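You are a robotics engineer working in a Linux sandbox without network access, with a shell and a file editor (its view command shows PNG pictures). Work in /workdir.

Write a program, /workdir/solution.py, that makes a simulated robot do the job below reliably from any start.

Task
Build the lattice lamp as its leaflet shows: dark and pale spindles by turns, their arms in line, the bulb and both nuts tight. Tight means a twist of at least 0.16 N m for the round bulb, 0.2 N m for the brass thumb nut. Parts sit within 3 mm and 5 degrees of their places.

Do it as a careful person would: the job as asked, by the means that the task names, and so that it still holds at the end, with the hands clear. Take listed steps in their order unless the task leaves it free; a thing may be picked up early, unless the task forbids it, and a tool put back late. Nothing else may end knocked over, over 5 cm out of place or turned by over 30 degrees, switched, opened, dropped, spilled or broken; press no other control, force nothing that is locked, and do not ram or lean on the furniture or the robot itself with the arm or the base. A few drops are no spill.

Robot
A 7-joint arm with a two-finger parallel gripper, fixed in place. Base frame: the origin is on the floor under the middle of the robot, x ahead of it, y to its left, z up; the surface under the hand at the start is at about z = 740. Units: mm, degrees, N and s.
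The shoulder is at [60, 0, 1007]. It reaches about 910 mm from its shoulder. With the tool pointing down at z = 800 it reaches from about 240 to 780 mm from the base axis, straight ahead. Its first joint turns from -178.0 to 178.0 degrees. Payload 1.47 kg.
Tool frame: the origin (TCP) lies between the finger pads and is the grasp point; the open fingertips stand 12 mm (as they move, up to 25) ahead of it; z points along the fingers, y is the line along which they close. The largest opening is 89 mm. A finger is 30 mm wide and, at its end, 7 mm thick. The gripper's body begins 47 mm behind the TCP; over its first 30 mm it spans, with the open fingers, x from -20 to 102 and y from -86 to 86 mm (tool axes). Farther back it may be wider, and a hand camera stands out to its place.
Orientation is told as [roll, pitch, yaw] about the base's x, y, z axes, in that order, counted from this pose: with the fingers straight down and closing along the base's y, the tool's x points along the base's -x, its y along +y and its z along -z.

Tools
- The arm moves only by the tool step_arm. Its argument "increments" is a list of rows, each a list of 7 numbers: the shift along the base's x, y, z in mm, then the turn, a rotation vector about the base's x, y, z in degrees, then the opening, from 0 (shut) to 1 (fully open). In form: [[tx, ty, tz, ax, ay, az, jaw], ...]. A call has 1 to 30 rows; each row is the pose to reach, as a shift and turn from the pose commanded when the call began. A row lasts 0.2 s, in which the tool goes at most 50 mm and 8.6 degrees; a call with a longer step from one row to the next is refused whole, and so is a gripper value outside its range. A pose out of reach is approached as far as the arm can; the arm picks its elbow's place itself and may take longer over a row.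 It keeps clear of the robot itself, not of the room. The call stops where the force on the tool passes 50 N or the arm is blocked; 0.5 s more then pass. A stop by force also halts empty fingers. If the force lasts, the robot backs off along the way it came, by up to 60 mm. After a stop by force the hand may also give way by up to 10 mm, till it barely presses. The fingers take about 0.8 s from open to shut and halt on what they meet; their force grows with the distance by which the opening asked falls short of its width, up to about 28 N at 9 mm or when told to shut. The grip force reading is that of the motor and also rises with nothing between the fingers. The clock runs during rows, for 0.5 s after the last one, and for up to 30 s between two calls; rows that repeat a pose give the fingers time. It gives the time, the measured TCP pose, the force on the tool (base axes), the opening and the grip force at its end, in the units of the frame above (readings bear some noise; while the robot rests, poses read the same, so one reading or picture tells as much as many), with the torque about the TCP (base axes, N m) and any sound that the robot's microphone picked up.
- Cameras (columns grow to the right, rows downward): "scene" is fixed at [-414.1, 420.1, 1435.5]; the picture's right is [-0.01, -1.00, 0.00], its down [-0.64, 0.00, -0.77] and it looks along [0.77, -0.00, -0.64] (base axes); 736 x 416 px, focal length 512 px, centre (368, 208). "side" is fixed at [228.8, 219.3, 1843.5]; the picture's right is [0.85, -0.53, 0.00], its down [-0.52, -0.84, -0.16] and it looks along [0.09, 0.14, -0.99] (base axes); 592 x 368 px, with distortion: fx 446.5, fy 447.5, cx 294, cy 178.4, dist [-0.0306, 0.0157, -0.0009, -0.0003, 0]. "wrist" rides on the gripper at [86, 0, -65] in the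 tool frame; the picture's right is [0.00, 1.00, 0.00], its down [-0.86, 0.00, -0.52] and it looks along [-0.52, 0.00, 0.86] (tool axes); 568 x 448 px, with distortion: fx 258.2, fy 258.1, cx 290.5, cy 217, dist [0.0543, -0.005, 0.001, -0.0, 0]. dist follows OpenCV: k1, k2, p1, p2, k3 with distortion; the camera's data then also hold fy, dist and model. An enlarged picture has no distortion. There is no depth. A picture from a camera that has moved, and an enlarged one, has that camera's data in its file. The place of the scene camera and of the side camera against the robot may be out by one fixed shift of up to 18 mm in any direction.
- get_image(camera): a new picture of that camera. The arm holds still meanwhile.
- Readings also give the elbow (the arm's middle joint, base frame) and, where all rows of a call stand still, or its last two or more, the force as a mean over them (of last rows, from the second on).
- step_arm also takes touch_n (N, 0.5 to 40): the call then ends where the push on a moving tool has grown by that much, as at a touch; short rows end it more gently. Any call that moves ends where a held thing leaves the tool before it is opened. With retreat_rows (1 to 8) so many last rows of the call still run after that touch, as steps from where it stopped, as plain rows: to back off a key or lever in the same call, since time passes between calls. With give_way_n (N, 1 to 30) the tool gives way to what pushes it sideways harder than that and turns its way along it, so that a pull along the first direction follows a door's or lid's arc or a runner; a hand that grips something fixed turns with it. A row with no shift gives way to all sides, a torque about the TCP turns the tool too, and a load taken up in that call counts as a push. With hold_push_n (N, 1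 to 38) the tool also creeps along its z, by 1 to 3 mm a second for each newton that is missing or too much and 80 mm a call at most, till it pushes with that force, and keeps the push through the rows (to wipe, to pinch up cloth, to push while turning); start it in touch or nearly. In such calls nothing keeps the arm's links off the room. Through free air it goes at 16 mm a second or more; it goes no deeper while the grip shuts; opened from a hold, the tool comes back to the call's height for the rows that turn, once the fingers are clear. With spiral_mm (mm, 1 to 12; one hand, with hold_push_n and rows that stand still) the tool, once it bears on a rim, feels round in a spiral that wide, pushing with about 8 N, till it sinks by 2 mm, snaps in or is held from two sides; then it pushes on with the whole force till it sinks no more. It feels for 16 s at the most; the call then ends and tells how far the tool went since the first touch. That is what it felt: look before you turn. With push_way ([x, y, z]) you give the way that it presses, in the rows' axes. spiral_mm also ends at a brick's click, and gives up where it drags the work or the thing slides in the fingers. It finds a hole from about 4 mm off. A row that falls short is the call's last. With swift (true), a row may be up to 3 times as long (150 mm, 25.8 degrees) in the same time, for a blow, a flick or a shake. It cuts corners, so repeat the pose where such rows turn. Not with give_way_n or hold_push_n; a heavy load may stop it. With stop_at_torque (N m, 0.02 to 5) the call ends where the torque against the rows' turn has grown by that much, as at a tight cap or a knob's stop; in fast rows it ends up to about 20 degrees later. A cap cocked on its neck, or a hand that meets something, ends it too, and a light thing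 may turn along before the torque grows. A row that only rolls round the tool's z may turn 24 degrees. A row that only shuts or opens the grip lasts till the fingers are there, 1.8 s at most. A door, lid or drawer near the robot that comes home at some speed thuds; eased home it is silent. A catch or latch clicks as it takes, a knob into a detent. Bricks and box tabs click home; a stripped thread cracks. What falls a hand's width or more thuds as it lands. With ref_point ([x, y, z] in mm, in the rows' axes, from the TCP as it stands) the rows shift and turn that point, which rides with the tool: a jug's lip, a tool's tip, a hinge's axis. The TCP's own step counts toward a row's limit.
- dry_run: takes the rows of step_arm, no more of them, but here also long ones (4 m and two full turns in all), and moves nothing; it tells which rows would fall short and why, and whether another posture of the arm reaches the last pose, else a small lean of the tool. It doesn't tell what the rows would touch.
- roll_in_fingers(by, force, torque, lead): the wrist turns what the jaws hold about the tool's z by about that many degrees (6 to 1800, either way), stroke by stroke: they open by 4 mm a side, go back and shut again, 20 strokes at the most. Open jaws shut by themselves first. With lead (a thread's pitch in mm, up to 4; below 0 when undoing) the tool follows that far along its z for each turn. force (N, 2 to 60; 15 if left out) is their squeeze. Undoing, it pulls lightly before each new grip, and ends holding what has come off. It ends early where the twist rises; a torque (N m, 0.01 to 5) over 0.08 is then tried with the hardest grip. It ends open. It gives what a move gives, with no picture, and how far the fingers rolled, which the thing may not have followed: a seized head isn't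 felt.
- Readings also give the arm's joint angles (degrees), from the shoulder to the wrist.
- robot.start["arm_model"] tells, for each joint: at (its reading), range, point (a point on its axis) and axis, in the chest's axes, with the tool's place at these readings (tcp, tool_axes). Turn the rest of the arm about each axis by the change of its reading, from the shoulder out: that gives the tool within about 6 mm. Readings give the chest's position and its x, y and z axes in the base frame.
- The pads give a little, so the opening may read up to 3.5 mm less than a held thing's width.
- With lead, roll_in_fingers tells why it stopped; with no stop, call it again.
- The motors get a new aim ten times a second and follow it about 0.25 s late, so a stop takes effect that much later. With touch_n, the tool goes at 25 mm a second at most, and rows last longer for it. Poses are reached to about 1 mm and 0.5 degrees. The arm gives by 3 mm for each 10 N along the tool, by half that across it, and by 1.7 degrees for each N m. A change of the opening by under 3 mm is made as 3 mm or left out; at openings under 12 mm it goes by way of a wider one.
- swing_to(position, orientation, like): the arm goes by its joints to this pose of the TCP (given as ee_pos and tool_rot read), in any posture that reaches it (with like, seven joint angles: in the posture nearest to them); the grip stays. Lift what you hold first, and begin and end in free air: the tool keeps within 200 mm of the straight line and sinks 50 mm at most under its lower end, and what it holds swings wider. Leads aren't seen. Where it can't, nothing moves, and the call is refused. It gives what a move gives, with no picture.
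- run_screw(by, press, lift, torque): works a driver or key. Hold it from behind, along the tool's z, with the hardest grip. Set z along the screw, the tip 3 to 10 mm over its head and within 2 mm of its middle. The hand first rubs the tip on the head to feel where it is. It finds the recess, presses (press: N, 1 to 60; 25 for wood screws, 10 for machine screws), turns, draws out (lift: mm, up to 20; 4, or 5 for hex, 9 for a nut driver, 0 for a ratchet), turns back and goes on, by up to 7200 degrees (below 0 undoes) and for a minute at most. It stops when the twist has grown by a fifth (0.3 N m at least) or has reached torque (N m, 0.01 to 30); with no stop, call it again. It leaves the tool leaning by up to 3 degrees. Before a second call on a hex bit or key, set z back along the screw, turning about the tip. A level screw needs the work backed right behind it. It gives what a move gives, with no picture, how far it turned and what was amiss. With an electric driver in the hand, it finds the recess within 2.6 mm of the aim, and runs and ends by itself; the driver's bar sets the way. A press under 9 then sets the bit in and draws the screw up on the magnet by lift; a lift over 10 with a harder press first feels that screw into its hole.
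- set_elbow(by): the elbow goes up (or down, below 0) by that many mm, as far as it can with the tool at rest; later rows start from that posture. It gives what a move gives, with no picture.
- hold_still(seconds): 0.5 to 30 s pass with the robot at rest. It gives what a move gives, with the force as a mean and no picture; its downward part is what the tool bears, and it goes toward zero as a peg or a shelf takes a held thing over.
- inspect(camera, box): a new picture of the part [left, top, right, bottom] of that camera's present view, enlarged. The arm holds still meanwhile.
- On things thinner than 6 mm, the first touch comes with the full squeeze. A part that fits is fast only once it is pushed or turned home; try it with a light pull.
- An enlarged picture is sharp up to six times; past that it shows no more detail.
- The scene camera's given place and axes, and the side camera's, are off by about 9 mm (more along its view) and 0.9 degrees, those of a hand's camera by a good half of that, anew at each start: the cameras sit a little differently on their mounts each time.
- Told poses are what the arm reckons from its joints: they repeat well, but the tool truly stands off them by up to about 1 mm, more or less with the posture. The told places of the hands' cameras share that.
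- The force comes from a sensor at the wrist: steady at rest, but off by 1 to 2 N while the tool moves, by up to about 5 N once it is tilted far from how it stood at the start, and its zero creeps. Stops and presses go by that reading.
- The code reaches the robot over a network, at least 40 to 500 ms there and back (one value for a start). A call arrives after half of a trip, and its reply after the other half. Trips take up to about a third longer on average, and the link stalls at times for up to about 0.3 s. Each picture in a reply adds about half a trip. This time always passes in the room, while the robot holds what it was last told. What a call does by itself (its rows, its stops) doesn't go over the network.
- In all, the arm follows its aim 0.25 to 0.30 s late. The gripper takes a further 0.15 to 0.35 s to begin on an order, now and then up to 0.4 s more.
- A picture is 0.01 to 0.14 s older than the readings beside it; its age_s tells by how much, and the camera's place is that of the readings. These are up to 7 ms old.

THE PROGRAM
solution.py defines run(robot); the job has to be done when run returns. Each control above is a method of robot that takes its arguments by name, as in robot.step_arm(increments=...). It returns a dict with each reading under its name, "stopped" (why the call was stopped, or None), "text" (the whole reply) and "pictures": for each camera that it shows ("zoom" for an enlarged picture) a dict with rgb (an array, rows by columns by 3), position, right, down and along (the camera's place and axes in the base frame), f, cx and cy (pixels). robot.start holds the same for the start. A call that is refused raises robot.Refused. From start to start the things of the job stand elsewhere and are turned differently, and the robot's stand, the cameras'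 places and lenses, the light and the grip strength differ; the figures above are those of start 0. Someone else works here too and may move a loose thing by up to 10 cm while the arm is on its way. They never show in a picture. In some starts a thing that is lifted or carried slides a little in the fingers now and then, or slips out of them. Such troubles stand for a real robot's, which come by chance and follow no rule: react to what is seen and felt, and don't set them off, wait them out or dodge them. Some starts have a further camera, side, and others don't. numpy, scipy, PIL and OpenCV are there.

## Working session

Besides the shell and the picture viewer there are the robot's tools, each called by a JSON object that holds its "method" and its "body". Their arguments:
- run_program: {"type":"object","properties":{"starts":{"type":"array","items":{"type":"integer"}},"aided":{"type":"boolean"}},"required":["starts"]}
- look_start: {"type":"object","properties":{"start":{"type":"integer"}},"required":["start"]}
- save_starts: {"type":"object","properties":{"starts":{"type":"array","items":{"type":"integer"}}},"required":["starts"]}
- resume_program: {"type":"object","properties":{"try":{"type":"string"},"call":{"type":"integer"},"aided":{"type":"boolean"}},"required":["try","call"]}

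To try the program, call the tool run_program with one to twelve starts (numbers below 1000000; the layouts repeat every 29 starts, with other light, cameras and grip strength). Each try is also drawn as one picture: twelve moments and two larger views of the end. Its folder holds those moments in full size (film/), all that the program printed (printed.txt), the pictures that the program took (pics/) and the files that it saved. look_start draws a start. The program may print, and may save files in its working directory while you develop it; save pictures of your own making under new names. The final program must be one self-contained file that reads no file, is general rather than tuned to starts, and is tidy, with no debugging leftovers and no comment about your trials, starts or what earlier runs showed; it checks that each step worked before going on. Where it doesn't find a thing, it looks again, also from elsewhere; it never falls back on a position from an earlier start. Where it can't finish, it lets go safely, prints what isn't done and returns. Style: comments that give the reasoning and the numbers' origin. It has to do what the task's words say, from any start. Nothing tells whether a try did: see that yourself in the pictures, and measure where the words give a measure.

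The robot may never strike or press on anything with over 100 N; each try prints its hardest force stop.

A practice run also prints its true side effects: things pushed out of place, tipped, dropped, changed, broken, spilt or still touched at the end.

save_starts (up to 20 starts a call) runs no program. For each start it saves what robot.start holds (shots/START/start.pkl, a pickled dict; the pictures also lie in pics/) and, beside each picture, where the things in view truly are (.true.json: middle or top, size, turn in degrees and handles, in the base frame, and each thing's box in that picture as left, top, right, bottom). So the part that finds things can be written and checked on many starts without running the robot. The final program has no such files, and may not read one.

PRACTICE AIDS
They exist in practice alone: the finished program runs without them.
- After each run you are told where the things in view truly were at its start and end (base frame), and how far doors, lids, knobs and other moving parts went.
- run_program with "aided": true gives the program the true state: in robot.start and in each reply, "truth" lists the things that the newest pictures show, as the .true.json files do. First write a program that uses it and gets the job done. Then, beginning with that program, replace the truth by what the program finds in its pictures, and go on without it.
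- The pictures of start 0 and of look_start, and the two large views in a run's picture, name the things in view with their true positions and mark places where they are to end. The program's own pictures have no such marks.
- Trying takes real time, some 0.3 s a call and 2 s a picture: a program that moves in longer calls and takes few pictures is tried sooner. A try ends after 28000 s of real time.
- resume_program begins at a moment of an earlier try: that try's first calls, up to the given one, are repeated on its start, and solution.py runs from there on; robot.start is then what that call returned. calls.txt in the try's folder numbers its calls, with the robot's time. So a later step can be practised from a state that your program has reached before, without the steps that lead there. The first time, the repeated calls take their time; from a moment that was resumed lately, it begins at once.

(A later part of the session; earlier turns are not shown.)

```bash
cd /workdir && cat src/10_shapes.py src/20_models.py
```

```text
import collections
import contextlib
import functools
import itertools

import numpy as np
import cv2
from scipy import ndimage
from scipy.spatial import ConvexHull
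from scipy.spatial.transform import Rotation

# ---------------------------------------------------------------------------
# Geometry.  Lengths are mm, angles degrees, forces N.  A pose is a 4x4 matrix.
# ---------------------------------------------------------------------------
UP = np.array([0., 0., 1.])


def unit(v):
    v = np.asarray(v, float)
    return v / np.maximum(np.linalg.norm(v, axis=-1, keepdims=True), 1e-9)


def wrap(angle):
    return (angle + 180.) % 360. - 180.


def bearing(v):
    return np.degrees(np.arctan2(v[1], v[0]))


def angle_between(a, b):
    return np.degrees(np.arccos(np.clip(np.dot(unit(a), unit(b)), -1., 1.)))


def shift(x=0., y=0., z=0.):
    T = np.eye(4)
    T[:3, 3] = x, y, z
    return T


def turn(axis, angle):
    """Pose turned about the 'x', 'y' or 'z' axis."""
    i, j = {'x': (1, 2), 'y': (2, 0), 'z': (0, 1)}[axis]
    T = np.eye(4)
    T[i, i] = T[j, j] = np.cos(np.radians(angle))
    T[j, i] = np.sin(np.radians(angle))
    T[i, j] = -T[j, i]
    return T


def twist(v):
    """Pose from a shift and a rotation vector in radians."""
    T = shift(*v[:3])
    T[:3, :3] = cv2.Rodrigues(np.array(v[3:], float))[0]
    return T


def untwist(T):
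    return np.r_[T[:3, 3], Rotation.from_matrix(T[:3, :3]).as_rotvec()]


def inverse(T):
    out = np.eye(4)
    out[:3, :3] = T[:3, :3].T
    out[:3, 3] = -T[:3, :3].T @ T[:3, 3]
    return out


def apply(T, points):
    return np.asarray(points, float) @ T[:3, :3].T + T[:3, 3]


def spaced(lo, hi, step):
    """Middles of equal pieces of lo..hi, none longer than step."""
    n = max(1, int(np.ceil((hi - lo) / step)))
    return lo + (np.arange(n) + .5) * (hi - lo) / n


def circle(radius, z, step):
    a = spaced(0., 2 * np.pi, min(step / radius, .6))
    c, s = np.cos(a), np.sin(a)
    return np.c_[radius * c, radius * s, np.full_like(a, z)], np.c_[-s, c, 0 * a]


def thinned(P, step):
    """One of the points from each cube of this size."""
    return P[np.unique(np.round(P / step), axis=0, return_index=True)[1]]


class Box:
    """A block; the spans are given in the frame 'at'."""

    def __init__(self, x, y, z, at=np.eye(4), colour=None):
        spans = np.array([x, y, z], float)
        self.half = (spans[:, 1] - spans[:, 0]) / 2
        self.at = at @ shift(*spans.mean(axis=1))
        self.colour = colour

    def distance(self, P):
        q = np.abs(P) - self.half
        return np.linalg.norm(np.maximum(q, 0.), axis=-1) + np.minimum(q.max(axis=-1), 0.)

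    def edges(self, eye, step):
        """Points and directions of the edges that border a face turned to the eye."""
        points, ways = [np.zeros((0, 3))], [np.zeros((0, 3))]
        for k in range(3):
            i, j = (k + 1) % 3, (k + 2) % 3
            along = spaced(-self.half[k], self.half[k], step)
            for si, sj in ((1, 1), (1, -1), (-1, 1), (-1, -1)):
                if si * eye[i] > self.half[i] or sj * eye[j] > self.half[j]:
                    P = np.zeros((len(along), 3))
                    P[:, k], P[:, i], P[:, j] = along, si * self.half[i], sj * self.half[j]
                    points.append(P)
                    ways.append(np.tile(np.eye(3)[k], (len(P), 1)))
        return np.vstack(points), np.vstack(ways)

    def skin(self, step):
        ticks = [np.linspace(-h, h, int(np.ceil(2 * h / step)) + 1) for h in self.half]
        P = np.stack(np.meshgrid(*ticks), -1).reshape(-1, 3)
        return P[self.distance(P) > -1e-6]


class Lathe:
    """A turned shape about z; the profile lists (radius, z) with z rising."""

    def __init__(self, profile, at=np.eye(4), colour=None):
        r, z = np.array(profile, float).T
        middle = (z[0] + z[-1]) / 2
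        self.r, self.z = np.r_[0., r, 0.], np.r_[z[0], z, z[-1]] - middle
        self.half = np.array([r.max(), r.max(), self.z[-1]])
        self.at = at @ shift(z=middle)
        self.colour = colour
        self.normal = unit(np.c_[np.diff(self.z), -np.diff(self.r)])

    def distance(self, P):
        radial = np.hypot(P[..., 0], P[..., 1]) - np.interp(P[..., 2], self.z[1:-1], self.r[1:-1])
        return np.maximum(radial, np.abs(P[..., 2]) - self.half[2])

    def edges(self, eye, step):
        """Creases, and the outline where the surface turns away from the eye."""
        points, ways = [np.zeros((0, 3))], [np.zeros((0, 3))]
        for i in range(1, len(self.r) - 1):
            P, way = circle(self.r[i], self.z[i], step)
            outward = (P[:, :2] * (eye[:2] - P[:, :2])).sum(axis=1) / self.r[i]
            before, after = (n[0] * outward + n[1] * (eye[2] - self.z[i]) > 0 for n in self.normal[i - 1:i + 1])
            crease = self.normal[i - 1] @ self.normal[i] < .75      # bends by over 41 degrees
            keep = (before | after) if crease else (before != after)
            points.append(P[keep])
            ways.append(way[keep])
            nr, nz = self.normal[i]
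            cos = (self.r[i] + nz / max(nr, 1e-6) * (self.z[i] - eye[2])) / max(np.hypot(*eye[:2]), 1e-6)
            if nr > 1e-6 and abs(cos) < 1:
                for a in np.arctan2(eye[1], eye[0]) + np.arccos(cos) * np.array([1, -1]):
                    A, B = (np.array([self.r[k] * np.cos(a), self.r[k] * np.sin(a), self.z[k]]) for k in (i, i + 1))
                    part = spaced(0., 1., step / np.linalg.norm(B - A))
                    points.append(A + part[:, None] * (B - A))
                    ways.append(np.tile(unit(B - A), (len(part), 1)))
        return np.vstack(points), np.vstack(ways)

    def skin(self, step):
        rings = []
        for i in range(len(self.r) - 1):
            length = np.hypot(self.r[i + 1] - self.r[i], self.z[i + 1] - self.z[i])
            for t in np.linspace(0, 1, int(np.ceil(length / step)) + 1)[1:]:
                radius = max(.1, self.r[i] + t * (self.r[i + 1] - self.r[i]))
                rings.append(circle(radius, self.z[i] + t * (self.z[i + 1] - self.z[i]), step)[0])
        return np.vstack(rings)


class Rim:
    """The mouth of a hole that opens toward z: an edge to see, no solid."""

    def __init__(self, radius, at):
        self.radius, self.at = radius, at

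    def edges(self, eye, step):
        P, way = circle(self.radius, 0., step / 2)
        return (P, way) if eye[2] > .2 * np.linalg.norm(eye) else (P[:0], way[:0])


class Lines:
    """Straight edges that are always in sight, each given by its two ends."""

    def __init__(self, ends):
        self.ends = np.array(ends, float)
        self.centre, self.radius = self.ends.mean(axis=(0, 1)), 50.

    def edges(self, eye, step):
        parts = [spaced(0., 1., step / np.linalg.norm(b - a))[:, None] for a, b in self.ends]
        return (np.vstack([a + t * (b - a) for (a, b), t in zip(self.ends, parts)]),
                np.vstack([0 * t + unit(b - a) for (a, b), t in zip(self.ends, parts)]))


class Shape:
    """Solids and rims in one frame."""

    def __init__(self, *pieces):
        self.pieces = pieces
        self.solids = [p for p in pieces if not isinstance(p, Rim)]
        self.skin = np.vstack([apply(s.at, s.skin(5.)) for s in self.solids])
        self.centre = (self.skin.min(axis=0) + self.skin.max(axis=0)) / 2
        self.radius = np.linalg.norm(self.skin - self.centre, axis=1).max()

    def distance(self, P):
        return np.min([s.distance(apply(inverse(s.at), P)) for s in self.solids], axis=0)

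    def hides(self, eye, P):
        """Which of the points are hidden from the eye, both given in the shape's frame."""
        hidden = np.zeros(len(P), bool)
        for solid in self.solids:
            back = inverse(solid.at)
            start = apply(back, P)
            ray = unit(apply(back, eye) - start)
            ray[np.abs(ray) < 1e-9] = 1e-9
            ends = np.stack([(-solid.half - start) / ray, (solid.half - start) / ray])
            near = np.maximum(ends.min(axis=0).max(axis=1), 0.)
            far = np.minimum(ends.max(axis=0).min(axis=1), np.linalg.norm(eye - P, axis=1))
            hit = np.flatnonzero(~hidden & (far > near + .3))
            if len(hit):
                t = near[hit, None] + (far - near)[hit, None] * spaced(0., 1., 1 / 3 if isinstance(solid, Box) else 1 / 24)
                depth = solid.distance(start[hit, None] + t[..., None] * ray[hit, None])
                hidden[hit] = depth.min(axis=1) < -.25
        return hidden

    def edges(self, eye, step):
        found = [(p.at, p.edges(apply(inverse(p.at), eye), step)) for p in self.pieces]
        P = np.vstack([apply(at, e[0]) for at, e in found])
        way = np.vstack([e[1] @ at[:3, :3].T for at, e in found])
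        seen = ~self.hides(eye, P)
        return P[seen], way[seen]


# ---------------------------------------------------------------------------
# The kit and the hand, as measured in enlarged pictures.  A thing's origin is the middle of
# its foot, with z up as it stands and x along its length.
# ---------------------------------------------------------------------------
TABLE = 740.
ROW, PITCH, ROD_X, ROD_TOP = -42.5, 36., 103., 210.     # the lattice, in the plinth's frame
BAR_TOP, POST_LENGTH, TENON = 42., 62., 9.
SLOT_Y, SLOT_FLOOR, SLOT_TOP, STAND_FLOOR = -14.5, 24., 40.6, 12.
SOCKET_Y, SOCKET_TOP, HOLDER_FLOOR = 40., 72.5, 5.
RACK_HOLES, PEGS = (-96, -48, 0, 48, 96), (-87, -29, 29, 87)


def mirrored(half, middle):
    return [(r, middle - z) for r, z in half[::-1]] + [(r, middle + z) for r, z in half]


def block(length, width, low, high, colour, x=0., y=0.):
    return Box((x - length / 2, x + length / 2), (y - width / 2, y + width / 2), (low, high), colour=colour)


def spindle(colour):
    half = [(6.65, 7.6), (4.8, 11.2), (7.6, 16.35), (8.1, 19.25), (6.25, 22.6), (4.1, 26.3), (8.4, 27.8), (8.4, 31),
            (4.95, 31), (4.95, 38.2), (3.75, 40)]
    arm = [(3.75, 8.75), (3.3, 11.1), (4.9, 13.7), (4.9, 15), (2.9, 17.4)]
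    return Shape(Lathe(mirrored(half, 40), colour=colour), block(17.5, 17.5, 32.4, 47.6, colour),
                 *[Lathe(arm, shift(z=40) @ turn('y', side), colour) for side in (90, -90)])


def rail(height, *more):
    return Shape(block(240, 28, 0, height, 'dark'), *[Rim(5.4, shift(x, 0, height)) for x in (ROD_X, -ROD_X)], *more)


SHAPES = {
    'plinth': Shape(
        block(269, 144.4, 0, 22, 'dark'), block(240, 28, 22, BAR_TOP, 'dark', y=ROW),
        *[block(196.4, 3.7, 22, SLOT_TOP, 'dark', y=SLOT_Y + side) for side in (5.1, -5.1)],
        *[Rim(5.5, shift(k * PITCH, ROW, BAR_TOP)) for k in range(-2, 3)],
        *[Lathe([(3.8, BAR_TOP), (3.8, ROD_TOP - 2), (2.7, ROD_TOP)], shift(x, ROW), 'brass') for x in (ROD_X, -ROD_X)],
        Lathe([(19.9, 22), (19.9, 24), (12.9, 30), (12.9, SOCKET_TOP)], shift(0, SOCKET_Y), 'brass'),
        Rim(8.6, shift(0, SOCKET_Y, SOCKET_TOP))),
    'dark spindle': spindle('dark'),
    'pale spindle': spindle('pale'),
    'post': Shape(
        Lathe(mirrored([(11.95, 1), (11.25, 3.1), (9.5, 5.05), (10.55, 8.5), (11.6, 13), (10.3, 17.45), (9, 20.95),
                        (11.9, 24), (11.9, 31)], 31), colour='dark'),
        Rim(5.5, shift(z=62)), Rim(5.5, turn('x', 180))),
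    'nut': Shape(Lathe([(11.6, 0), (13, 1.5), (13, 13.6), (3, 24.7)], colour='brass')),
    'middle rail': rail(20, *[Rim(6, shift(k * PITCH, 0, 20)) for k in range(-2, 3)]),
    'top rail': rail(16, *[block(length, 10.3, low, high, 'pale', x=24 * k) for k in range(-2, 3)
                           for length, low, high in ((22, 16, 22.6), (14, 22.6, 29), (5, 29, 35))]),
    'bulb': Shape(Lathe([(4.9, 0), (6.9, 2.5), (7, 15.5), (12, 30), (18, 40)]
                        + [(22.4 * np.cos(a), 55.6 + 22.4 * np.sin(a)) for a in np.radians([-25, -8, 8, 25, 45, 65, 80])],
                        colour='white')),
    'panel': Shape(block(179.6, 3, 0, 149.5, 'amber')),
    'stand': Shape(block(200, 60, 0, STAND_FLOOR, 'beech'), *[block(200, 7, STAND_FLOOR, 30, 'beech', y=y) for y in (7, -7)]),
    'holder': Shape(block(70, 60, 0, 21, 'beech'), Rim(7.4, shift(z=21))),
    'rack': Shape(block(250, 60, 0, 20, 'beech'), *[Rim(5.5, shift(x, 0, 20)) for x in RACK_HOLES]),
    'pegs': Shape(block(230, 59, 0, 12, 'beech'), *[Lathe([(3, 12), (3, 30)], shift(x), 'beech') for x in PEGS]),
    'leaflet': Shape(Box((-210, 210), (0, 3), (0, 297), turn('x', -28), 'white')),
}
PARTS = {'top rail': 1, 'middle rail': 1, 'panel': 1, 'bulb': 1, 'nut': 2, 'post': 4, 'dark spindle': 5, 'pale spindle': 5}
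KIT = {'leaflet': 1, 'rack': 2, 'pegs': 1, 'holder': 1, **PARTS}


def fingertip(opening):
    """How far the tips stand ahead of the TCP: they swing on 55 mm links."""
    return np.sqrt(55. ** 2 - (opening / 2 - 9.) ** 2) - 30.


def finger_boxes(opening, grown=0.):
    """Blade, its backing, its hinge and the slanting outer link of both fingers."""
    face, tip = opening / 2, fingertip(opening)
    sizes = [(16, 0, 7, 0, 41), (9, 7, 14, 9, 41), (15, 4, 19, 39, 72), (9, 19, 28, 46, 75),
             (9, 28, 39, 53, 85), (9, 39, 44, 57 + opening / 9, 90), (9, 44, 56 - opening / 8, 58 + opening / 4, 90)]
    return [Box((-x - grown, x + grown), sorted((side * (face + inner - grown / 2), side * (face + outer + grown))),
                (tip - back - grown, tip - front + grown))
            for x, inner, outer, front, back in sizes for side in (1, -1)]


def finger_outline(opening):
    """The straight stretches of the fingers' outline, as (x, out from the pad, back from the tip)."""
    ends = [((17.15, 6.65, 3), (17.15, 6.65, 11)), ((15.3, 2.5, .85), (15.3, 6.5, .85)),
            ((-13.95, 0, 5), (-13.95, 0, 35)), ((-11, 0, 1), (11, 0, 1)), ((7.5, 10.5, 10.35), (7.5, 13, 10.35))]
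    return Lines([[(x, side * (opening / 2 + y), fingertip(opening) - z) for x, y, z in pair]
                  for pair in ends for side in (1, -1)])


HAND_BODY = [
    Box((-25, 31), (-52, 52), (-84, -47)), Box((-32, 35), (-51, 51), (-120, -84)),
    Box((-38, 38), (-54, 50), (-185, -120)), Box((-58, -30), (-18, 18), (-121, -81)),
    Box((-14, 14), (-15, 15), (-33, -5), shift(86, 0, -65) @ turn('y', -31)),       # the camera
    Box((-75, -10), (-7, 7), (-30, -14), shift(86, 0, -65) @ turn('y', -31)),       # its stalk
]


@functools.lru_cache(None)
def finger_screen(opening):
    """What of the hand may hide things from its camera."""
    return Shape(*finger_boxes(opening, 1.2), HAND_BODY[0])
```

```bash
cd /workdir && cat src/30_vision.py
```

```text
# ---------------------------------------------------------------------------
# Seeing: shapes are fitted to the edges in the hand camera's pictures.
# ---------------------------------------------------------------------------
# Mean and spread of each material's log brightness, red over green and green over blue,
# counted from those of the table top.
TONES = {'table': ((-.1, 0, 0), (.35, .022, .028)), 'floor': ((-.3, .08, -.04), (.15, .025, .025)),
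         'dark': ((-1., .12, -.05), (.5, .05, .055)), 'beech': ((-.35, .065, .065), (.35, .022, .028)),
         'pale': ((-.3, .145, .18), (.35, .03, .05)), 'amber': ((-.55, .22, .3), (.22, .045, .15)),
         'brass': ((-.7, .25, .82), (.55, .12, .2)), 'white': ((.1, -.045, -.115), (.35, .03, .035))}


class Thing:
    """A thing on the table or in the hand."""

    def __init__(self, kind, pose, shape=None):
        self.kind, self.pose, self.shape = kind, pose, shape or SHAPES[kind]
        self.place = None       # its place on the lamp, once it sits there

    @property
    def centre(self):
        return apply(self.pose, self.shape.centre)

    @property
    def lean(self):
        return angle_between(self.pose[:3, 2], UP)


def sample(image, uv):
    """The image's values at pixel places of any array shape."""
    flat = np.clip(uv.reshape(-1, 2), -9, 9999).astype(np.float32)
    count = len(flat)
    flat = np.pad(flat, ((0, 1024 - count % 1024), (0, 0))).reshape(-1, 1024, 2)
    values = cv2.remap(image, flat, None, cv2.INTER_LINEAR)
    return values.reshape(-1, image.shape[2])[:count].reshape(uv.shape[:-1] + image.shape[2:])


class View:
    """A picture without distortion, its edges, and where the camera and the tool were."""

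    def __init__(self, picture, tool, opening, camera):
        self.tool, self.opening, self.camera = tool, opening, camera
        self.f = picture['f']
        self.middle = np.array([picture['cx'], picture['cy']]) - .5     # told from the pixel's corner
        rgb = np.ascontiguousarray(picture['rgb'][..., :3])
        self.size = np.array(rgb.shape[1::-1])
        self.low, self.high = np.zeros(2), self.size - 1.       # corners of the part that holds picture
        if picture.get('dist') is not None:
            lens, ideal = (np.array([[self.f, 0, self.middle[0]], [0, fy, self.middle[1]], [0, 0, 1]])
                           for fy in (picture.get('fy', self.f), self.f))
            maps = cv2.initUndistortRectifyMap(lens, np.array(picture['dist'], float), None, ideal,
                                               rgb.shape[1::-1], cv2.CV_32FC1)
            rgb = cv2.remap(rgb, *maps, cv2.INTER_CUBIC, borderMode=cv2.BORDER_REPLICATE)
            for k in (0, 1):
                filled = np.flatnonzero(((maps[k] >= 0) & (maps[k] <= self.high[k])).all(axis=k))
                self.low[k], self.high[k] = filled[0], filled[-1]
        self.rgb = rgb
        # Logarithms make steps in brightness and hue independent of the light.
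        log = np.log(rgb.astype(np.float32) + 12.)
        r, g, b = log.transpose(2, 0, 1)
        self.tone = cv2.GaussianBlur(np.dstack([(r + g + b) / 3, r - g, g - b]), (0, 0), .8)
        gx, gy = (cv2.Sobel(self.tone, cv2.CV_32F, *d) / 8 for d in ((1, 0), (0, 1)))
        # Squaring the gradient as a complex number keeps its line but not its sign.
        self.field = np.dstack([(gx * gx - gy * gy).sum(axis=2), (2 * gx * gy).sum(axis=2)])
        self.grain = max(.004, 2.2 * np.sqrt(np.median(np.linalg.norm(self.field, axis=2))))
        self._soft, self._colours = {}, None

    @property
    def pose(self):
        return self.tool @ self.camera.mount @ self.camera.error

    def project(self, X):
        """Pixels and depths of points."""
        local = apply(inverse(self.pose), X)
        depth = np.maximum(local[..., 2], 1.)
        return self.middle + self.f * local[..., :2] / depth[..., None], depth

    def ray(self, uv):
        return np.concatenate([(uv - self.middle) / self.f, np.ones(uv.shape[:-1] + (1,))], -1) @ self.pose[:3, :3].T

    def within(self, uv, margin=2):
        return ((uv >= self.low + margin) & (uv <= self.high - margin)).all(axis=-1)

    def clear(self, X, others):
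        """Which points lie in the picture with neither the hand nor another thing before them."""
        eye = self.pose[:3, 3]
        seen = self.within(self.project(X)[0])
        if not seen.any():
            return seen
        middle = X[seen].mean(axis=0)
        spread = np.linalg.norm(X[seen] - middle, axis=1).max()
        for shape, pose in [(finger_screen(round(self.opening)), self.tool)] + [(t.shape, t.pose) for t in others]:
            offset = apply(pose, shape.centre) - eye
            nearest = np.clip(offset @ unit(middle - eye), 0., np.linalg.norm(middle - eye)) * unit(middle - eye)
            if np.linalg.norm(offset - nearest) < shape.radius + spread and seen.any():
                back = inverse(pose)
                seen[seen] = ~shape.hides(apply(back, eye), apply(back, X[seen]))
        return seen

    def outline(self, shape, pose, others=(), gap=4.):
        """The shape's visible edge points, some pixels apart, and the edges' normals in the picture."""
        uv, depth = self.project(apply(pose, shape.centre))
        if depth < 20 or not self.within(uv, -1.2 * shape.radius * self.f / depth):
            return np.zeros((0, 3)), np.zeros((0, 2))
        P, way = shape.edges(apply(inverse(pose), self.pose[:3, 3]), max(gap * depth / self.f, shape.radius / 45))
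        X, way = apply(pose, P), way @ pose[:3, :3].T
        seen = self.within(self.project(X)[0]) if isinstance(shape, Lines) else self.clear(X, others)
        along = unit(self.project(X[seen] + .2 * way[seen])[0] - self.project(X[seen])[0])
        return X[seen], np.c_[-along[:, 1], along[:, 0]]

    def nearest_edges(self, X, normal, slack):
        """For each point: how far along its normal the likeliest edge lies (px), and its strength (0..1)."""
        uv, depth = self.project(X)
        sigma = np.clip(slack * self.f / depth, 1., 14.)
        reach = int(2.5 * sigma.max()) + 1
        steps = np.arange(-reach, reach + 1.)
        field = sample(self.field, uv[:, None] + steps[:, None] * normal[:, None])
        response = np.sqrt(np.maximum((field * doubled(normal)[:, None]).sum(axis=2), 0.))
        left, mid, right = response[:, :-2], response[:, 1:-1], response[:, 2:]
        offset = steps[1:-1] + .5 * (left - right) / np.minimum(left + right - 2 * mid, -1e-9)
        strength = mid ** 2 / (mid ** 2 + self.grain ** 2) * ((mid >= left) & (mid > right))
        liking = strength * mid ** .5 * np.exp(-.5 * (steps[1:-1] / sigma[:, None]) ** 2)
        best = np.arange(len(X)), liking.argmax(axis=1)
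        return np.clip(offset[best], -reach, reach), strength[best], sigma

    def soft(self, blur):
        """The edge field, evened out in strength and spread by so many pixels."""
        blur = max(.5, round(2 * blur) / 2)
        if blur not in self._soft:
            level = np.linalg.norm(self.field, axis=2, keepdims=True) + (1.5 * self.grain) ** 2
            self._soft[blur] = cv2.GaussianBlur(self.field / level, (0, 0), blur) * np.sqrt(1 + blur * blur / 1.5)
        return self._soft[blur]

    def colour(self, name):
        """For each pixel the chance that it shows this material."""
        if self._colours is None:
            tone = self.tone - self.camera.table_tone
            odds = {key: np.exp(-.5 * (((tone - np.float32(mean)) / np.float32(spread)) ** 2).sum(axis=2))
                    for key, (mean, spread) in TONES.items()}
            total = sum(odds.values()) + .005
            self._colours = {key: (value / total)[..., None] for key, value in odds.items()}
        return self._colours[name]

    def unhidden(self):
        """1 for the pixels that show the room, 0 for the fingers and the empty border."""
        mask = np.zeros(self.rgb.shape[:2], np.float32)
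        mask[int(self.low[1]):int(self.high[1]), int(self.low[0]):int(self.high[0])] = 1
        for box in finger_boxes(self.opening, 3.):
            corners = self.project(apply(self.tool @ box.at, box.skin(999.)))[0]
            cv2.fillConvexPoly(mask, cv2.convexHull(corners.astype(np.int32)), 0)
        return mask


def doubled(normal):
    return np.c_[normal[:, 0] ** 2 - normal[:, 1] ** 2, 2 * normal[:, 0] * normal[:, 1]]


def equations(view, thing, others, slack):
    """Linear equations that tie the thing's and the camera's small motions to the edges seen."""
    X, normal = view.outline(thing.shape, thing.pose, others)
    if len(X) < 6:
        return None
    offset, strength, sigma = view.nearest_edges(X, normal, slack)
    local = apply(inverse(view.pose), X)
    gain = view.f / local[:, 2:] * np.c_[normal, -(normal * local[:, :2]).sum(axis=1) / local[:, 2]]
    world = gain @ view.pose[:3, :3].T
    of_thing = np.c_[world, np.cross(X - thing.centre, world)]
    of_camera = -np.c_[gain, np.cross(local, gain)]
    # Neighbouring points share their errors, so a point counts as 2 px of noise.
    weight = strength / (1 + (offset / sigma) ** 2) ** 2 / np.maximum(sigma, 2.) ** 2
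    return of_thing, of_camera, offset, weight


def moved(thing, step):
    """The thing's pose after a shift and a turn about its centre, in base axes."""
    return shift(*thing.centre) @ twist(step) @ shift(*-thing.centre) @ thing.pose


def doubt(spreads, frame=np.eye(4)):
    """Inverse covariance from three spreads in mm and three in degrees along a frame's axes."""
    axes = np.kron(np.eye(2), frame[:3, :3])
    return axes @ np.diag(1 / np.r_[spreads[:3], np.radians(spreads[3:])] ** 2) @ axes.T


def fit(thing, views, others, stiffness, slacks=(3., 2., 1.2, .7, .4, .3)):
    """Move the thing onto its edges; stiffness tells how firmly it is held to where it was."""
    total = np.zeros(6)
    for slack in slacks:
        H, g = stiffness.copy(), -stiffness @ total
        for view in views:
            rows = equations(view, thing, others, slack)
            if rows:
                J, _, offset, weight = rows
                H += (J.T * weight) @ J
                g += (J.T * weight) @ offset
        step = np.linalg.solve(H, g)
        thing.pose = moved(thing, step)
        total += step


def match(thing, views, others):
    """The share of the thing's visible edges that the pictures bear out, and their number."""
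    hits = count = 0
    for view in views:
        X, normal = view.outline(thing.shape, thing.pose, others)
        if len(X) >= 6:
            offset, strength, sigma = view.nearest_edges(X, normal, .5)
            hits += (strength * np.exp(-.5 * (offset / sigma) ** 2)).sum()
            count += len(X)
    return hits / max(count, 1), count


def best_of(thing, poses, shifts, views, others, blur):
    """Give the thing that one of the poses, with one of the shifts, which lies best on the edges."""
    scores = np.zeros((len(poses), len(shifts)))
    for k, pose in enumerate(poses):
        count = 0
        for view in views:
            X, normal = view.outline(thing.shape, pose, others, gap=5.)
            if len(X) >= 6:
                uv, depth = view.project(X + shifts[:, None])
                field = sample(view.soft(min(blur * view.f / depth.mean(), 8.)), uv)
                scores[k] += (field * doubled(normal)).sum(axis=(1, 2))
                count += len(X)
        scores[k] /= count + 20
    k, j = np.unravel_index(scores.argmax(), scores.shape)
    thing.pose = shift(*shifts[j]) @ poses[k]


def grid(reach, step):
    """Level shifts within a square."""
    ticks = np.arange(-round(reach / step), round(reach / step) + 1) * step
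    return np.array([[x, y, 0.] for x in ticks for y in ticks])


def finger_sightings(views):
    return [(Thing('fingers', view.tool, finger_outline(view.opening)), [view], (), doubt([.01] * 6)) for view in views]


class Camera:
    """Where the hand camera is told to sit on the tool, and how it truly sits against that."""

    def __init__(self, picture, tool):
        told = shift(*picture['position'])
        told[:3, :3] = Rotation.from_matrix(np.array([picture['right'], picture['down'], picture['along']]).T).as_matrix()
        self.mount = inverse(tool) @ told
        self.f, self.middle = picture['f'], np.array([picture['cx'], picture['cy']])
        self.size = np.array(picture['rgb'].shape[1::-1])
        self.error = np.eye(4)
        self.table_tone = np.array([5.05, .03, .12], np.float32)    # the beige top in average light

    def balance(self, views):
        """Take the table's tone in this light: the commonest one near the usual."""
        tones = np.vstack([view.tone[::6, ::6].reshape(-1, 3) for view in views])
        for width in (1.6, 1.3, 1., .8, .7, .7):
            near = (np.abs(tones - self.table_tone) < width * np.array([.3, .04, .05])).all(axis=1)
            if near.any():
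                self.table_tone = np.median(tones[near], axis=0)

    def calibrate(self, sightings, slacks):
        """Fit the error together with things' poses; a sighting is (thing, views, others, stiffness)."""
        size = 6 + 6 * len(sightings)
        prior = np.zeros((size, size))
        prior[:6, :6] = doubt([5, 5, 5, .6, .6, .6])      # the mount's stated scatter
        for k, sighting in enumerate(sightings, 1):
            prior[6 * k:6 * k + 6, 6 * k:6 * k + 6] = sighting[3]
        total = np.r_[untwist(self.error), np.zeros(size - 6)]
        for slack in slacks:
            H, g = prior.copy(), -prior @ total
            for k, (thing, views, others, _) in enumerate(sightings, 1):
                index = np.r_[0:6, 6 * k:6 * k + 6]
                for view in views:
                    rows = equations(view, thing, others, slack)
                    if rows:
                        J, weight = np.c_[rows[1], rows[0]], rows[3]
                        H[np.ix_(index, index)] += (J.T * weight) @ J
                        g[index] += (J.T * weight) @ rows[2]
            step = np.linalg.solve(H, g)
            total += step
            self.error = self.error @ twist(step[:6])
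            for k, sighting in enumerate(sightings, 1):
                sighting[0].pose = moved(sighting[0], step[6 * k:6 * k + 6])
```

```bash
cd /workdir && cat src/40_search.py
```

```text
# ---------------------------------------------------------------------------
# Finding things: colours that agree across many pictures give guesses, edges decide.
# ---------------------------------------------------------------------------
class Mosaic:
    """The pictures' colours, projected onto level planes and averaged."""
    CELL = 3.

    def __init__(self, views, middle, reach):
        self.views = [(view, view.unhidden()) for view in views]
        self.corner = np.asarray(middle[:2]) - reach
        self.count = int(2 * reach / self.CELL)
        self.layers = {}

    def places(self, rows, columns):
        return self.corner + self.CELL * np.stack([columns, rows], -1)

    def cells_in(self, corners):
        cells = ((np.asarray(corners)[:, :2] - self.corner) / self.CELL).astype(np.int32)
        return cv2.fillConvexPoly(np.zeros((self.count,) * 2, np.uint8), cv2.convexHull(cells), 1) > 0

    def layer(self, colour, height):
        """The chance of the colour in each cell at this height over the table."""
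        height = 6 * round(height / 6)
        if (colour, height) not in self.layers:
            total = np.zeros((self.count, self.count, 2), np.float32)
            for view, mask in self.views:
                back = inverse(view.pose)
                plane = np.c_[self.CELL * back[:3, :2], apply(back, [*self.corner, TABLE + height])]
                lens = np.array([[view.f, 0, view.middle[0]], [0, view.f, view.middle[1]], [0, 0, 1]])
                # Slanting rays count less, and those near the horizon not at all.
                ys, xs = np.ogrid[:mask.shape[0], :mask.shape[1]]
                x, y = np.float32((xs - view.middle[0]) / view.f), np.float32((ys - view.middle[1]) / view.f)
                down = -view.pose[2, :3].astype(np.float32)
                weight = mask * np.maximum((down[0] * x + down[1] * y + down[2]) / np.sqrt(1 + x * x + y * y) - .35, 0)
                total += cv2.warpPerspective(np.dstack([view.colour(colour)[..., 0] * weight, weight]), lens @ plane,
                                             total.shape[:2], flags=cv2.INTER_LINEAR | cv2.WARP_INVERSE_MAP)
            self.layers[colour, height] = np.pad(total[..., 0] / (total[..., 1] + .05), 90)
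        return self.layers[colour, height]

    def mean(self, colour, P):
        """For each cell, the colour's mean over points given from that cell of the table."""
        total = np.zeros((self.count, self.count), np.float32)
        for x, y, z in P:
            row, column = 90 + round(y / self.CELL), 90 + round(x / self.CELL)
            total += self.layer(colour, z)[row:row + self.count, column:column + self.count]
        return total / len(P)

    def guesses(self, kind, attitudes, allowed):
        """The likeliest poses: the thing's colours are there, and its main colour is not beside it."""
        main = SHAPES[kind].solids[0].colour
        best, which = np.zeros(allowed.shape, np.float32), np.zeros(allowed.shape, int)
        for k, attitude in enumerate(attitudes):
            inside, beside = probes(SHAPES[kind], attitude)
            score = sum((1. if colour == main else .4) * self.mean(colour, P) for colour, P in inside.items())
            score -= .8 * self.mean(main, beside)
            which[score > best] = k
            best = np.maximum(best, score)
        best *= allowed
        apart = 2 * int(SHAPES[kind].radius / 12) + 5
        peaks = np.argwhere((best == ndimage.maximum_filter(best, apart)) & (best > min(.3, .6 * best.max())))
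        peaks = sorted(map(tuple, peaks), key=lambda cell: -best[cell])
        return [(shift(*self.places(*cell), TABLE) @ attitudes[which[cell]], best[cell]) for cell in peaks]


def probes(shape, pose):
    """Points well inside each material of a shape, and points level with the main one's beside it."""
    step = np.clip(shape.radius / 6, 6., 30.)
    inside = {}
    for solid in shape.solids:
        core = np.maximum(solid.half - 3., 0.) * ([0, 0, 1] if isinstance(solid, Lathe) else 1)
        P = np.stack(np.meshgrid(*[spaced(-h, h, step) for h in core]), -1).reshape(-1, 3)
        if isinstance(solid, Box) and solid.half[2] < 12:
            P[:, 2] = solid.half[2]
        inside.setdefault(solid.colour, []).append(apply(pose @ solid.at, P))
    main = shape.solids[0]
    start, ways = inside[main.colour][0], circle(1., 0., 1.)[0]
    walk = start[:, None, None] + ways[:, None] * np.arange(4., 36., 3.)[:, None]
    sides = ConvexHull(apply(pose @ main.at, main.skin(step))[:, :2]).equations
    out = (walk[..., :2] @ sides[:, :2].T + sides[:, 2]).max(axis=-1) > 4.5
    beside = np.take_along_axis(walk, out.argmax(axis=2)[..., None, None], 2)[out.any(axis=2)][:, 0]
    return {colour: thinned(np.vstack(P), step) for colour, P in inside.items()}, thinned(beside, 1.5 * step)


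def resting(kind):
    """Ways in which a thing may rest; each is a list of poses about its centre's place on the table."""
    def lying(lean, height, turns=360):
        return [shift(z=height) @ turn('z', yaw) @ turn('y', lean) @ shift(*-SHAPES[kind].centre) @ roll
                for yaw in range(0, turns, 15)]

    roll = turn('z', 90) if 'spindle' in kind else np.eye(4)        # a lying spindle has its arms level
    if 'spindle' in kind:
        return [[shift(z=5)], lying(90, 9, 180) + lying(72, 20) + lying(90, 29, 180)]
    if kind == 'post':
        return [[shift(z=5)], lying(90, 12, 180) + lying(74, 20) + lying(60, 26) + lying(90, 31, 180)]
    if kind == 'bulb':
        return [[shift(z=HOLDER_FLOOR)], lying(72, 18)]
    if kind == 'nut':
        return [[np.eye(4)]]
    return [[turn('z', yaw) @ shift(*-SHAPES[kind].centre[:2])
             for yaw in range(0, 360 if kind in ('plinth', 'leaflet') else 180, 4)]]


def nearest_views(views, thing, count=7):
    """The pictures that show most of the thing, and from nearest."""
    marks = apply(thing.pose, thing.shape.skin[::max(1, len(thing.shape.skin) // 20)])
    worth = [view.clear(marks, ()).mean() * view.f / np.linalg.norm(view.pose[:3, 3] - thing.centre) for view in views]
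    return [views[k] for k in np.argsort(worth)[::-1][:count] if worth[k] > 0]


def overlap(a, b):
    """Whether two things reach into each other, further than a tenon into its hole."""
    if np.linalg.norm(a.centre - b.centre) > a.shape.radius + b.shape.radius:
        return False
    return any((q.shape.distance(apply(inverse(q.pose) @ p.pose, p.shape.skin)) < 0).mean() > .2
               for p, q in ((a, b), (b, a)))


LEVEL = doubt([8, 8, .3, .1, .1, 6])        # for a thing that rests on something level
FREE = doubt([6, 6, 4, 12, 12, 12])


class Table:
    """What is known of the things on the table."""

    def __init__(self, camera):
        self.camera = camera
        self.things = []
        self.plinth = None
        self.outline = None
        self.rejected = []      # what the last search took for a missing thing, but could not bear out

    def all(self, kind):
        return [thing for thing in self.things if thing.kind == kind]

    def loose(self, kind):
        return [thing for thing in self.all(kind) if not thing.place]

    def missing(self, kind):
        return KIT[kind] - len(self.all(kind))

    def others(self, *these):
        return [thing for thing in self.things if thing not in these]

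    def over_plinth(self, point, margin=0.):
        return (np.abs(apply(inverse(self.plinth.pose), point)[:2]) < self.plinth.shape.solids[0].half[:2] + margin).all()

    def hints(self, kinds):
        """A few spots, well apart, where a missing thing of these kinds may be."""
        spots = []
        for thing in self.rejected:
            if thing.kind in kinds and self.missing(thing.kind) and not any(overlap(thing, other) for other in self.things):
                spots += [thing.centre] * all(np.linalg.norm(thing.centre - spot) > 80. for spot in spots)
        return spots[:3]

    def find_plinth(self, views, middle):
        """The plinth is the largest dark thing; seen from several sides it also shows how the camera sits."""
        self.camera.balance(views)
        mosaic = Mosaic(views, middle, 700.)
        tried = []
        for pose, _ in mosaic.guesses('plinth', resting('plinth')[0], np.ones((mosaic.count,) * 2))[:3]:
            for flip in (0, 180):
                self.camera.error, plinth = np.eye(4), Thing('plinth', pose @ turn('z', flip))
                near = nearest_views(views, plinth, 14)
                self.camera.calibrate([(plinth, near, (), doubt([20, 20, .5, .05, .05, 6]))],
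                                      np.repeat([14, 10, 7, 5, 3, 2, 1], 3))
                tried.append((match(plinth, near, ())[0], self.camera.error, plinth))
            if max(trial[0] for trial in tried) > .6:
                break
        score, self.camera.error, plinth = max(tried, key=lambda trial: trial[0], default=(0, np.eye(4), None))
        self.plinth = plinth if score > .45 else None
        return score

    def calibrate(self, views, finger_views):
        """The fingers fix where the camera sits, things far apart on the table fix where it points."""
        sightings = [(thing, nearest_views(views, thing, 14), self.others(thing), doubt([20, 20, .5, .05, .05, 6]))
                     for thing in self.things if thing.kind in ('plinth', 'middle rail', 'top rail', 'rack')]
        self.camera.calibrate(sightings + finger_sightings(finger_views), (2, 2, 1.5, 1.5, 1, 1, .7, .5, .4, .3))

    def on_top(self, points):
        """How far inside the table's edge the points are."""
        return np.array([cv2.pointPolygonTest(self.outline, (float(x), float(y)), True) for x, y in points[:, :2]])

    def seat(self, thing):
        """Put an upright thing down on what is under it, or into the hole there."""
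        height = 0.
        for base in self.things:
            x, y, _ = apply(inverse(base.pose), thing.pose[:3, 3])
            half = base.shape.solids[0].half
            if base.kind in ('rack', 'pegs', 'holder', 'plinth') and abs(x) < half[0] and abs(y) < half[1]:
                height = 2 * half[2]
                if base.kind == 'rack' and 'spindle' in thing.kind:
                    height -= TENON
        height = {'panel': STAND_FLOOR, 'bulb': HOLDER_FLOOR}.get(thing.kind, height)      # these stand in a groove or hole only
        thing.pose = shift(*thing.pose[:2, 3], TABLE + height) @ turn('z', bearing(thing.pose[:3, 0]))

    def settle(self, thing, views, reach, leans=()):
        """Fit a thing whose place is known to within the reach; tells how well its edges then agree."""
        others, views = self.others(thing), nearest_views(views, thing)
        upright = thing.lean < 20
        turns = (0,) if upright else (-10, 0, 10)
        if upright and 'spindle' in thing.kind:
            turns = range(0, 180, 15)
        elif thing.shape.radius > 100 and reach > 10:
            turns = range(-12, 13, 3)
        if upright:
            self.seat(thing)
        poses = [moved(thing, np.radians([0, 0, 0, 0, 0, yaw])) for yaw in turns]
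        poses += [shift(*thing.centre[:2], TABLE) @ pose for pose in leans
                  if abs(unit(pose[:2, 2]) @ unit(thing.pose[:2, 2])) > .95]
        best_of(thing, poses, grid(reach, max(1.5, reach / 7)), views, others, max(1.2, reach / 7))
        if upright:
            self.seat(thing)
        slacks = (6, 4) * (reach > 10) + (3, 2, 1.5, 1, .7, .5)
        fit(thing, views, others, LEVEL if upright and thing.kind != 'panel' else FREE, slacks)
        return match(thing, views, others)[0]

    def find_arms(self, spindle, views):
        """Turn a standing spindle so that most of its edges are borne out: its arms then add to them."""
        others, start = self.others(spindle), spindle.pose
        evidence = []
        for yaw in range(0, 180, 10):
            spindle.pose = start @ turn('z', yaw)
            share, count = match(spindle, views, others)
            evidence.append((share - .25) * count)
        spindle.pose = start @ turn('z', 10 * np.argmax(evidence))
        fit(spindle, views, others, LEVEL, (1., .7, .5, .4, .3))

    def find_edge(self, mosaic):
        """The table is the rectangle round the larger patches of its colour."""
        top = ndimage.binary_opening(mosaic.layer('table', 0)[90:-90, 90:-90] > .7, iterations=4)
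        labels = ndimage.label(top)[0]
        areas = np.bincount(labels[top])
        cells = np.argwhere(np.isin(labels, np.flatnonzero(areas > .1 * areas.max())))
        self.outline = cv2.boxPoints(cv2.minAreaRect(mosaic.places(*cells.T).astype(np.float32)))

    def recognise(self, views, middle, reach):
        """Look within the reach of a point for whatever of the kit is not known."""
        mosaic = Mosaic(views, middle, reach)
        if self.outline is None:
            self.find_edge(mosaic)
        self.rejected = []
        for kinds in (('leaflet', 'top rail', 'middle rail', 'rack', 'pegs'), ('panel', 'holder'),
                      ('bulb', 'nut', 'post', 'dark spindle', 'pale spindle')):
            trials = [trial for kind in kinds if self.missing(kind) for trial in self.trials(kind, mosaic, views)]
            for score, thing in sorted(trials, key=lambda trial: -trial[0]):
                if score > .05 and self.missing(thing.kind) and not any(overlap(thing, other) for other in self.things):
                    if 'spindle' in thing.kind and thing.lean < 20:
                        self.find_arms(thing, nearest_views(views, thing))
                    self.things.append(thing)
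                else:
                    self.rejected.append(thing)
        # What the panel and the bulb stand in is largely hidden by them.
        for kind, base, turns in (('panel', 'stand', [0]), ('bulb', 'holder', range(0, 180, 6))):
            for thing in self.all(kind):
                known = [other for other in self.all(base) if np.linalg.norm((other.pose - thing.pose)[:2, 3]) < 15.]
                if thing.lean < 20 and not known and not self.over_plinth(thing.centre):
                    under = Thing(base, shift(*thing.pose[:2, 3], TABLE) @ turn('z', bearing(thing.pose[:3, 0])))
                    best_of(under, [under.pose @ turn('z', yaw) for yaw in turns], np.zeros((1, 3)),
                            nearest_views(views, under), self.things, 2.)
                    self.things = self.others(*self.all(base)) + [under]

    def trials(self, kind, mosaic, views):
        """Things of this kind where its colours are, each with a score from its colours and edges."""
        allowed = ndimage.binary_dilation(mosaic.cells_in(self.outline), iterations=3)
        for leaflet in self.all('leaflet'):     # its drawings would pass for parts, its corners for the bulb
            rim = 35 * (kind == 'bulb')
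            allowed &= ~mosaic.cells_in(apply(leaflet.pose, [[x, y, 0] for x in (-210 - rim, 210 + rim) for y in (-rim, 400)]))
        for attitudes in resting(kind):
            guesses = ((Thing(kind, pose), colour) for pose, colour in mosaic.guesses(kind, attitudes, allowed))
            free = (guess for guess in guesses if not any(overlap(guess[0], other) for other in self.things))
            for thing, colour in itertools.islice(free, 2 * KIT[kind] + 2):
                reach = {'leaflet': 36., 'panel': 28.}.get(kind, 6.)
                edges = self.settle(thing, views, reach, attitudes if thing.lean > 20 else ())
                yield edges * edges * colour, thing

    def review(self, views, middle, reach):
        """Forget the loose things that are gone from their places, and look for all that is missing."""
        gone = []
        for thing in self.others(self.plinth):
            if not thing.place and thing.kind in KIT and np.linalg.norm((thing.centre - middle)[:2]) < reach:
                share, count = match(thing, nearest_views(views, thing), self.others(thing))
                gone += [thing] * bool(count > 60 and share < .4)
        self.things = self.others(*gone)
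        self.recognise(views, middle, reach + 100.)
        for thing in gone:      # what is only in the way is safer kept than forgotten
            self.things += [thing] * (thing.kind not in PARTS and self.missing(thing.kind) > 0)

    def follow_plinth(self, views):
        """Fit the plinth anew, and look for it in its surroundings if it has been moved."""
        plinth, near = self.plinth, nearest_views(views, self.plinth, 10)
        if self.refit(plinth, near, LEVEL, (4, 3, 2, 1, .7, .5))[0] > .45:
            return
        mosaic = Mosaic(views, plinth.centre, 300.)
        for pose, _ in mosaic.guesses('plinth', resting('plinth')[0], np.ones((mosaic.count,) * 2))[:2]:
            found = Thing('plinth', pose @ turn('z', 180. * (pose[:3, 0] @ plinth.pose[:3, 0] < 0)))
            fit(found, near, (), doubt([20, 20, .3, .1, .1, 6]), np.repeat([14, 10, 7, 5, 3, 2, 1], 2))
            if match(found, near, ())[0] > match(plinth, near, ())[0] + .1:
                self.move(plinth, found.pose)

    def move(self, base, pose):
        """What is built on the plinth goes with it."""
        change = pose @ inverse(base.pose)
        for thing in self.things:
            if thing is base or base is self.plinth and thing.place:
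                thing.pose = change @ thing.pose

    def refit(self, base, views, stiffness, slacks=(2., 1.2, .7, .4, .3)):
        """Fit the plinth or a thing that carries others; tells how well its edges then agree."""
        seen, others = Thing(base.kind, base.pose), self.others(base)
        fit(seen, views, others, stiffness, slacks)
        self.move(base, seen.pose)
        return match(base, views, others)
```

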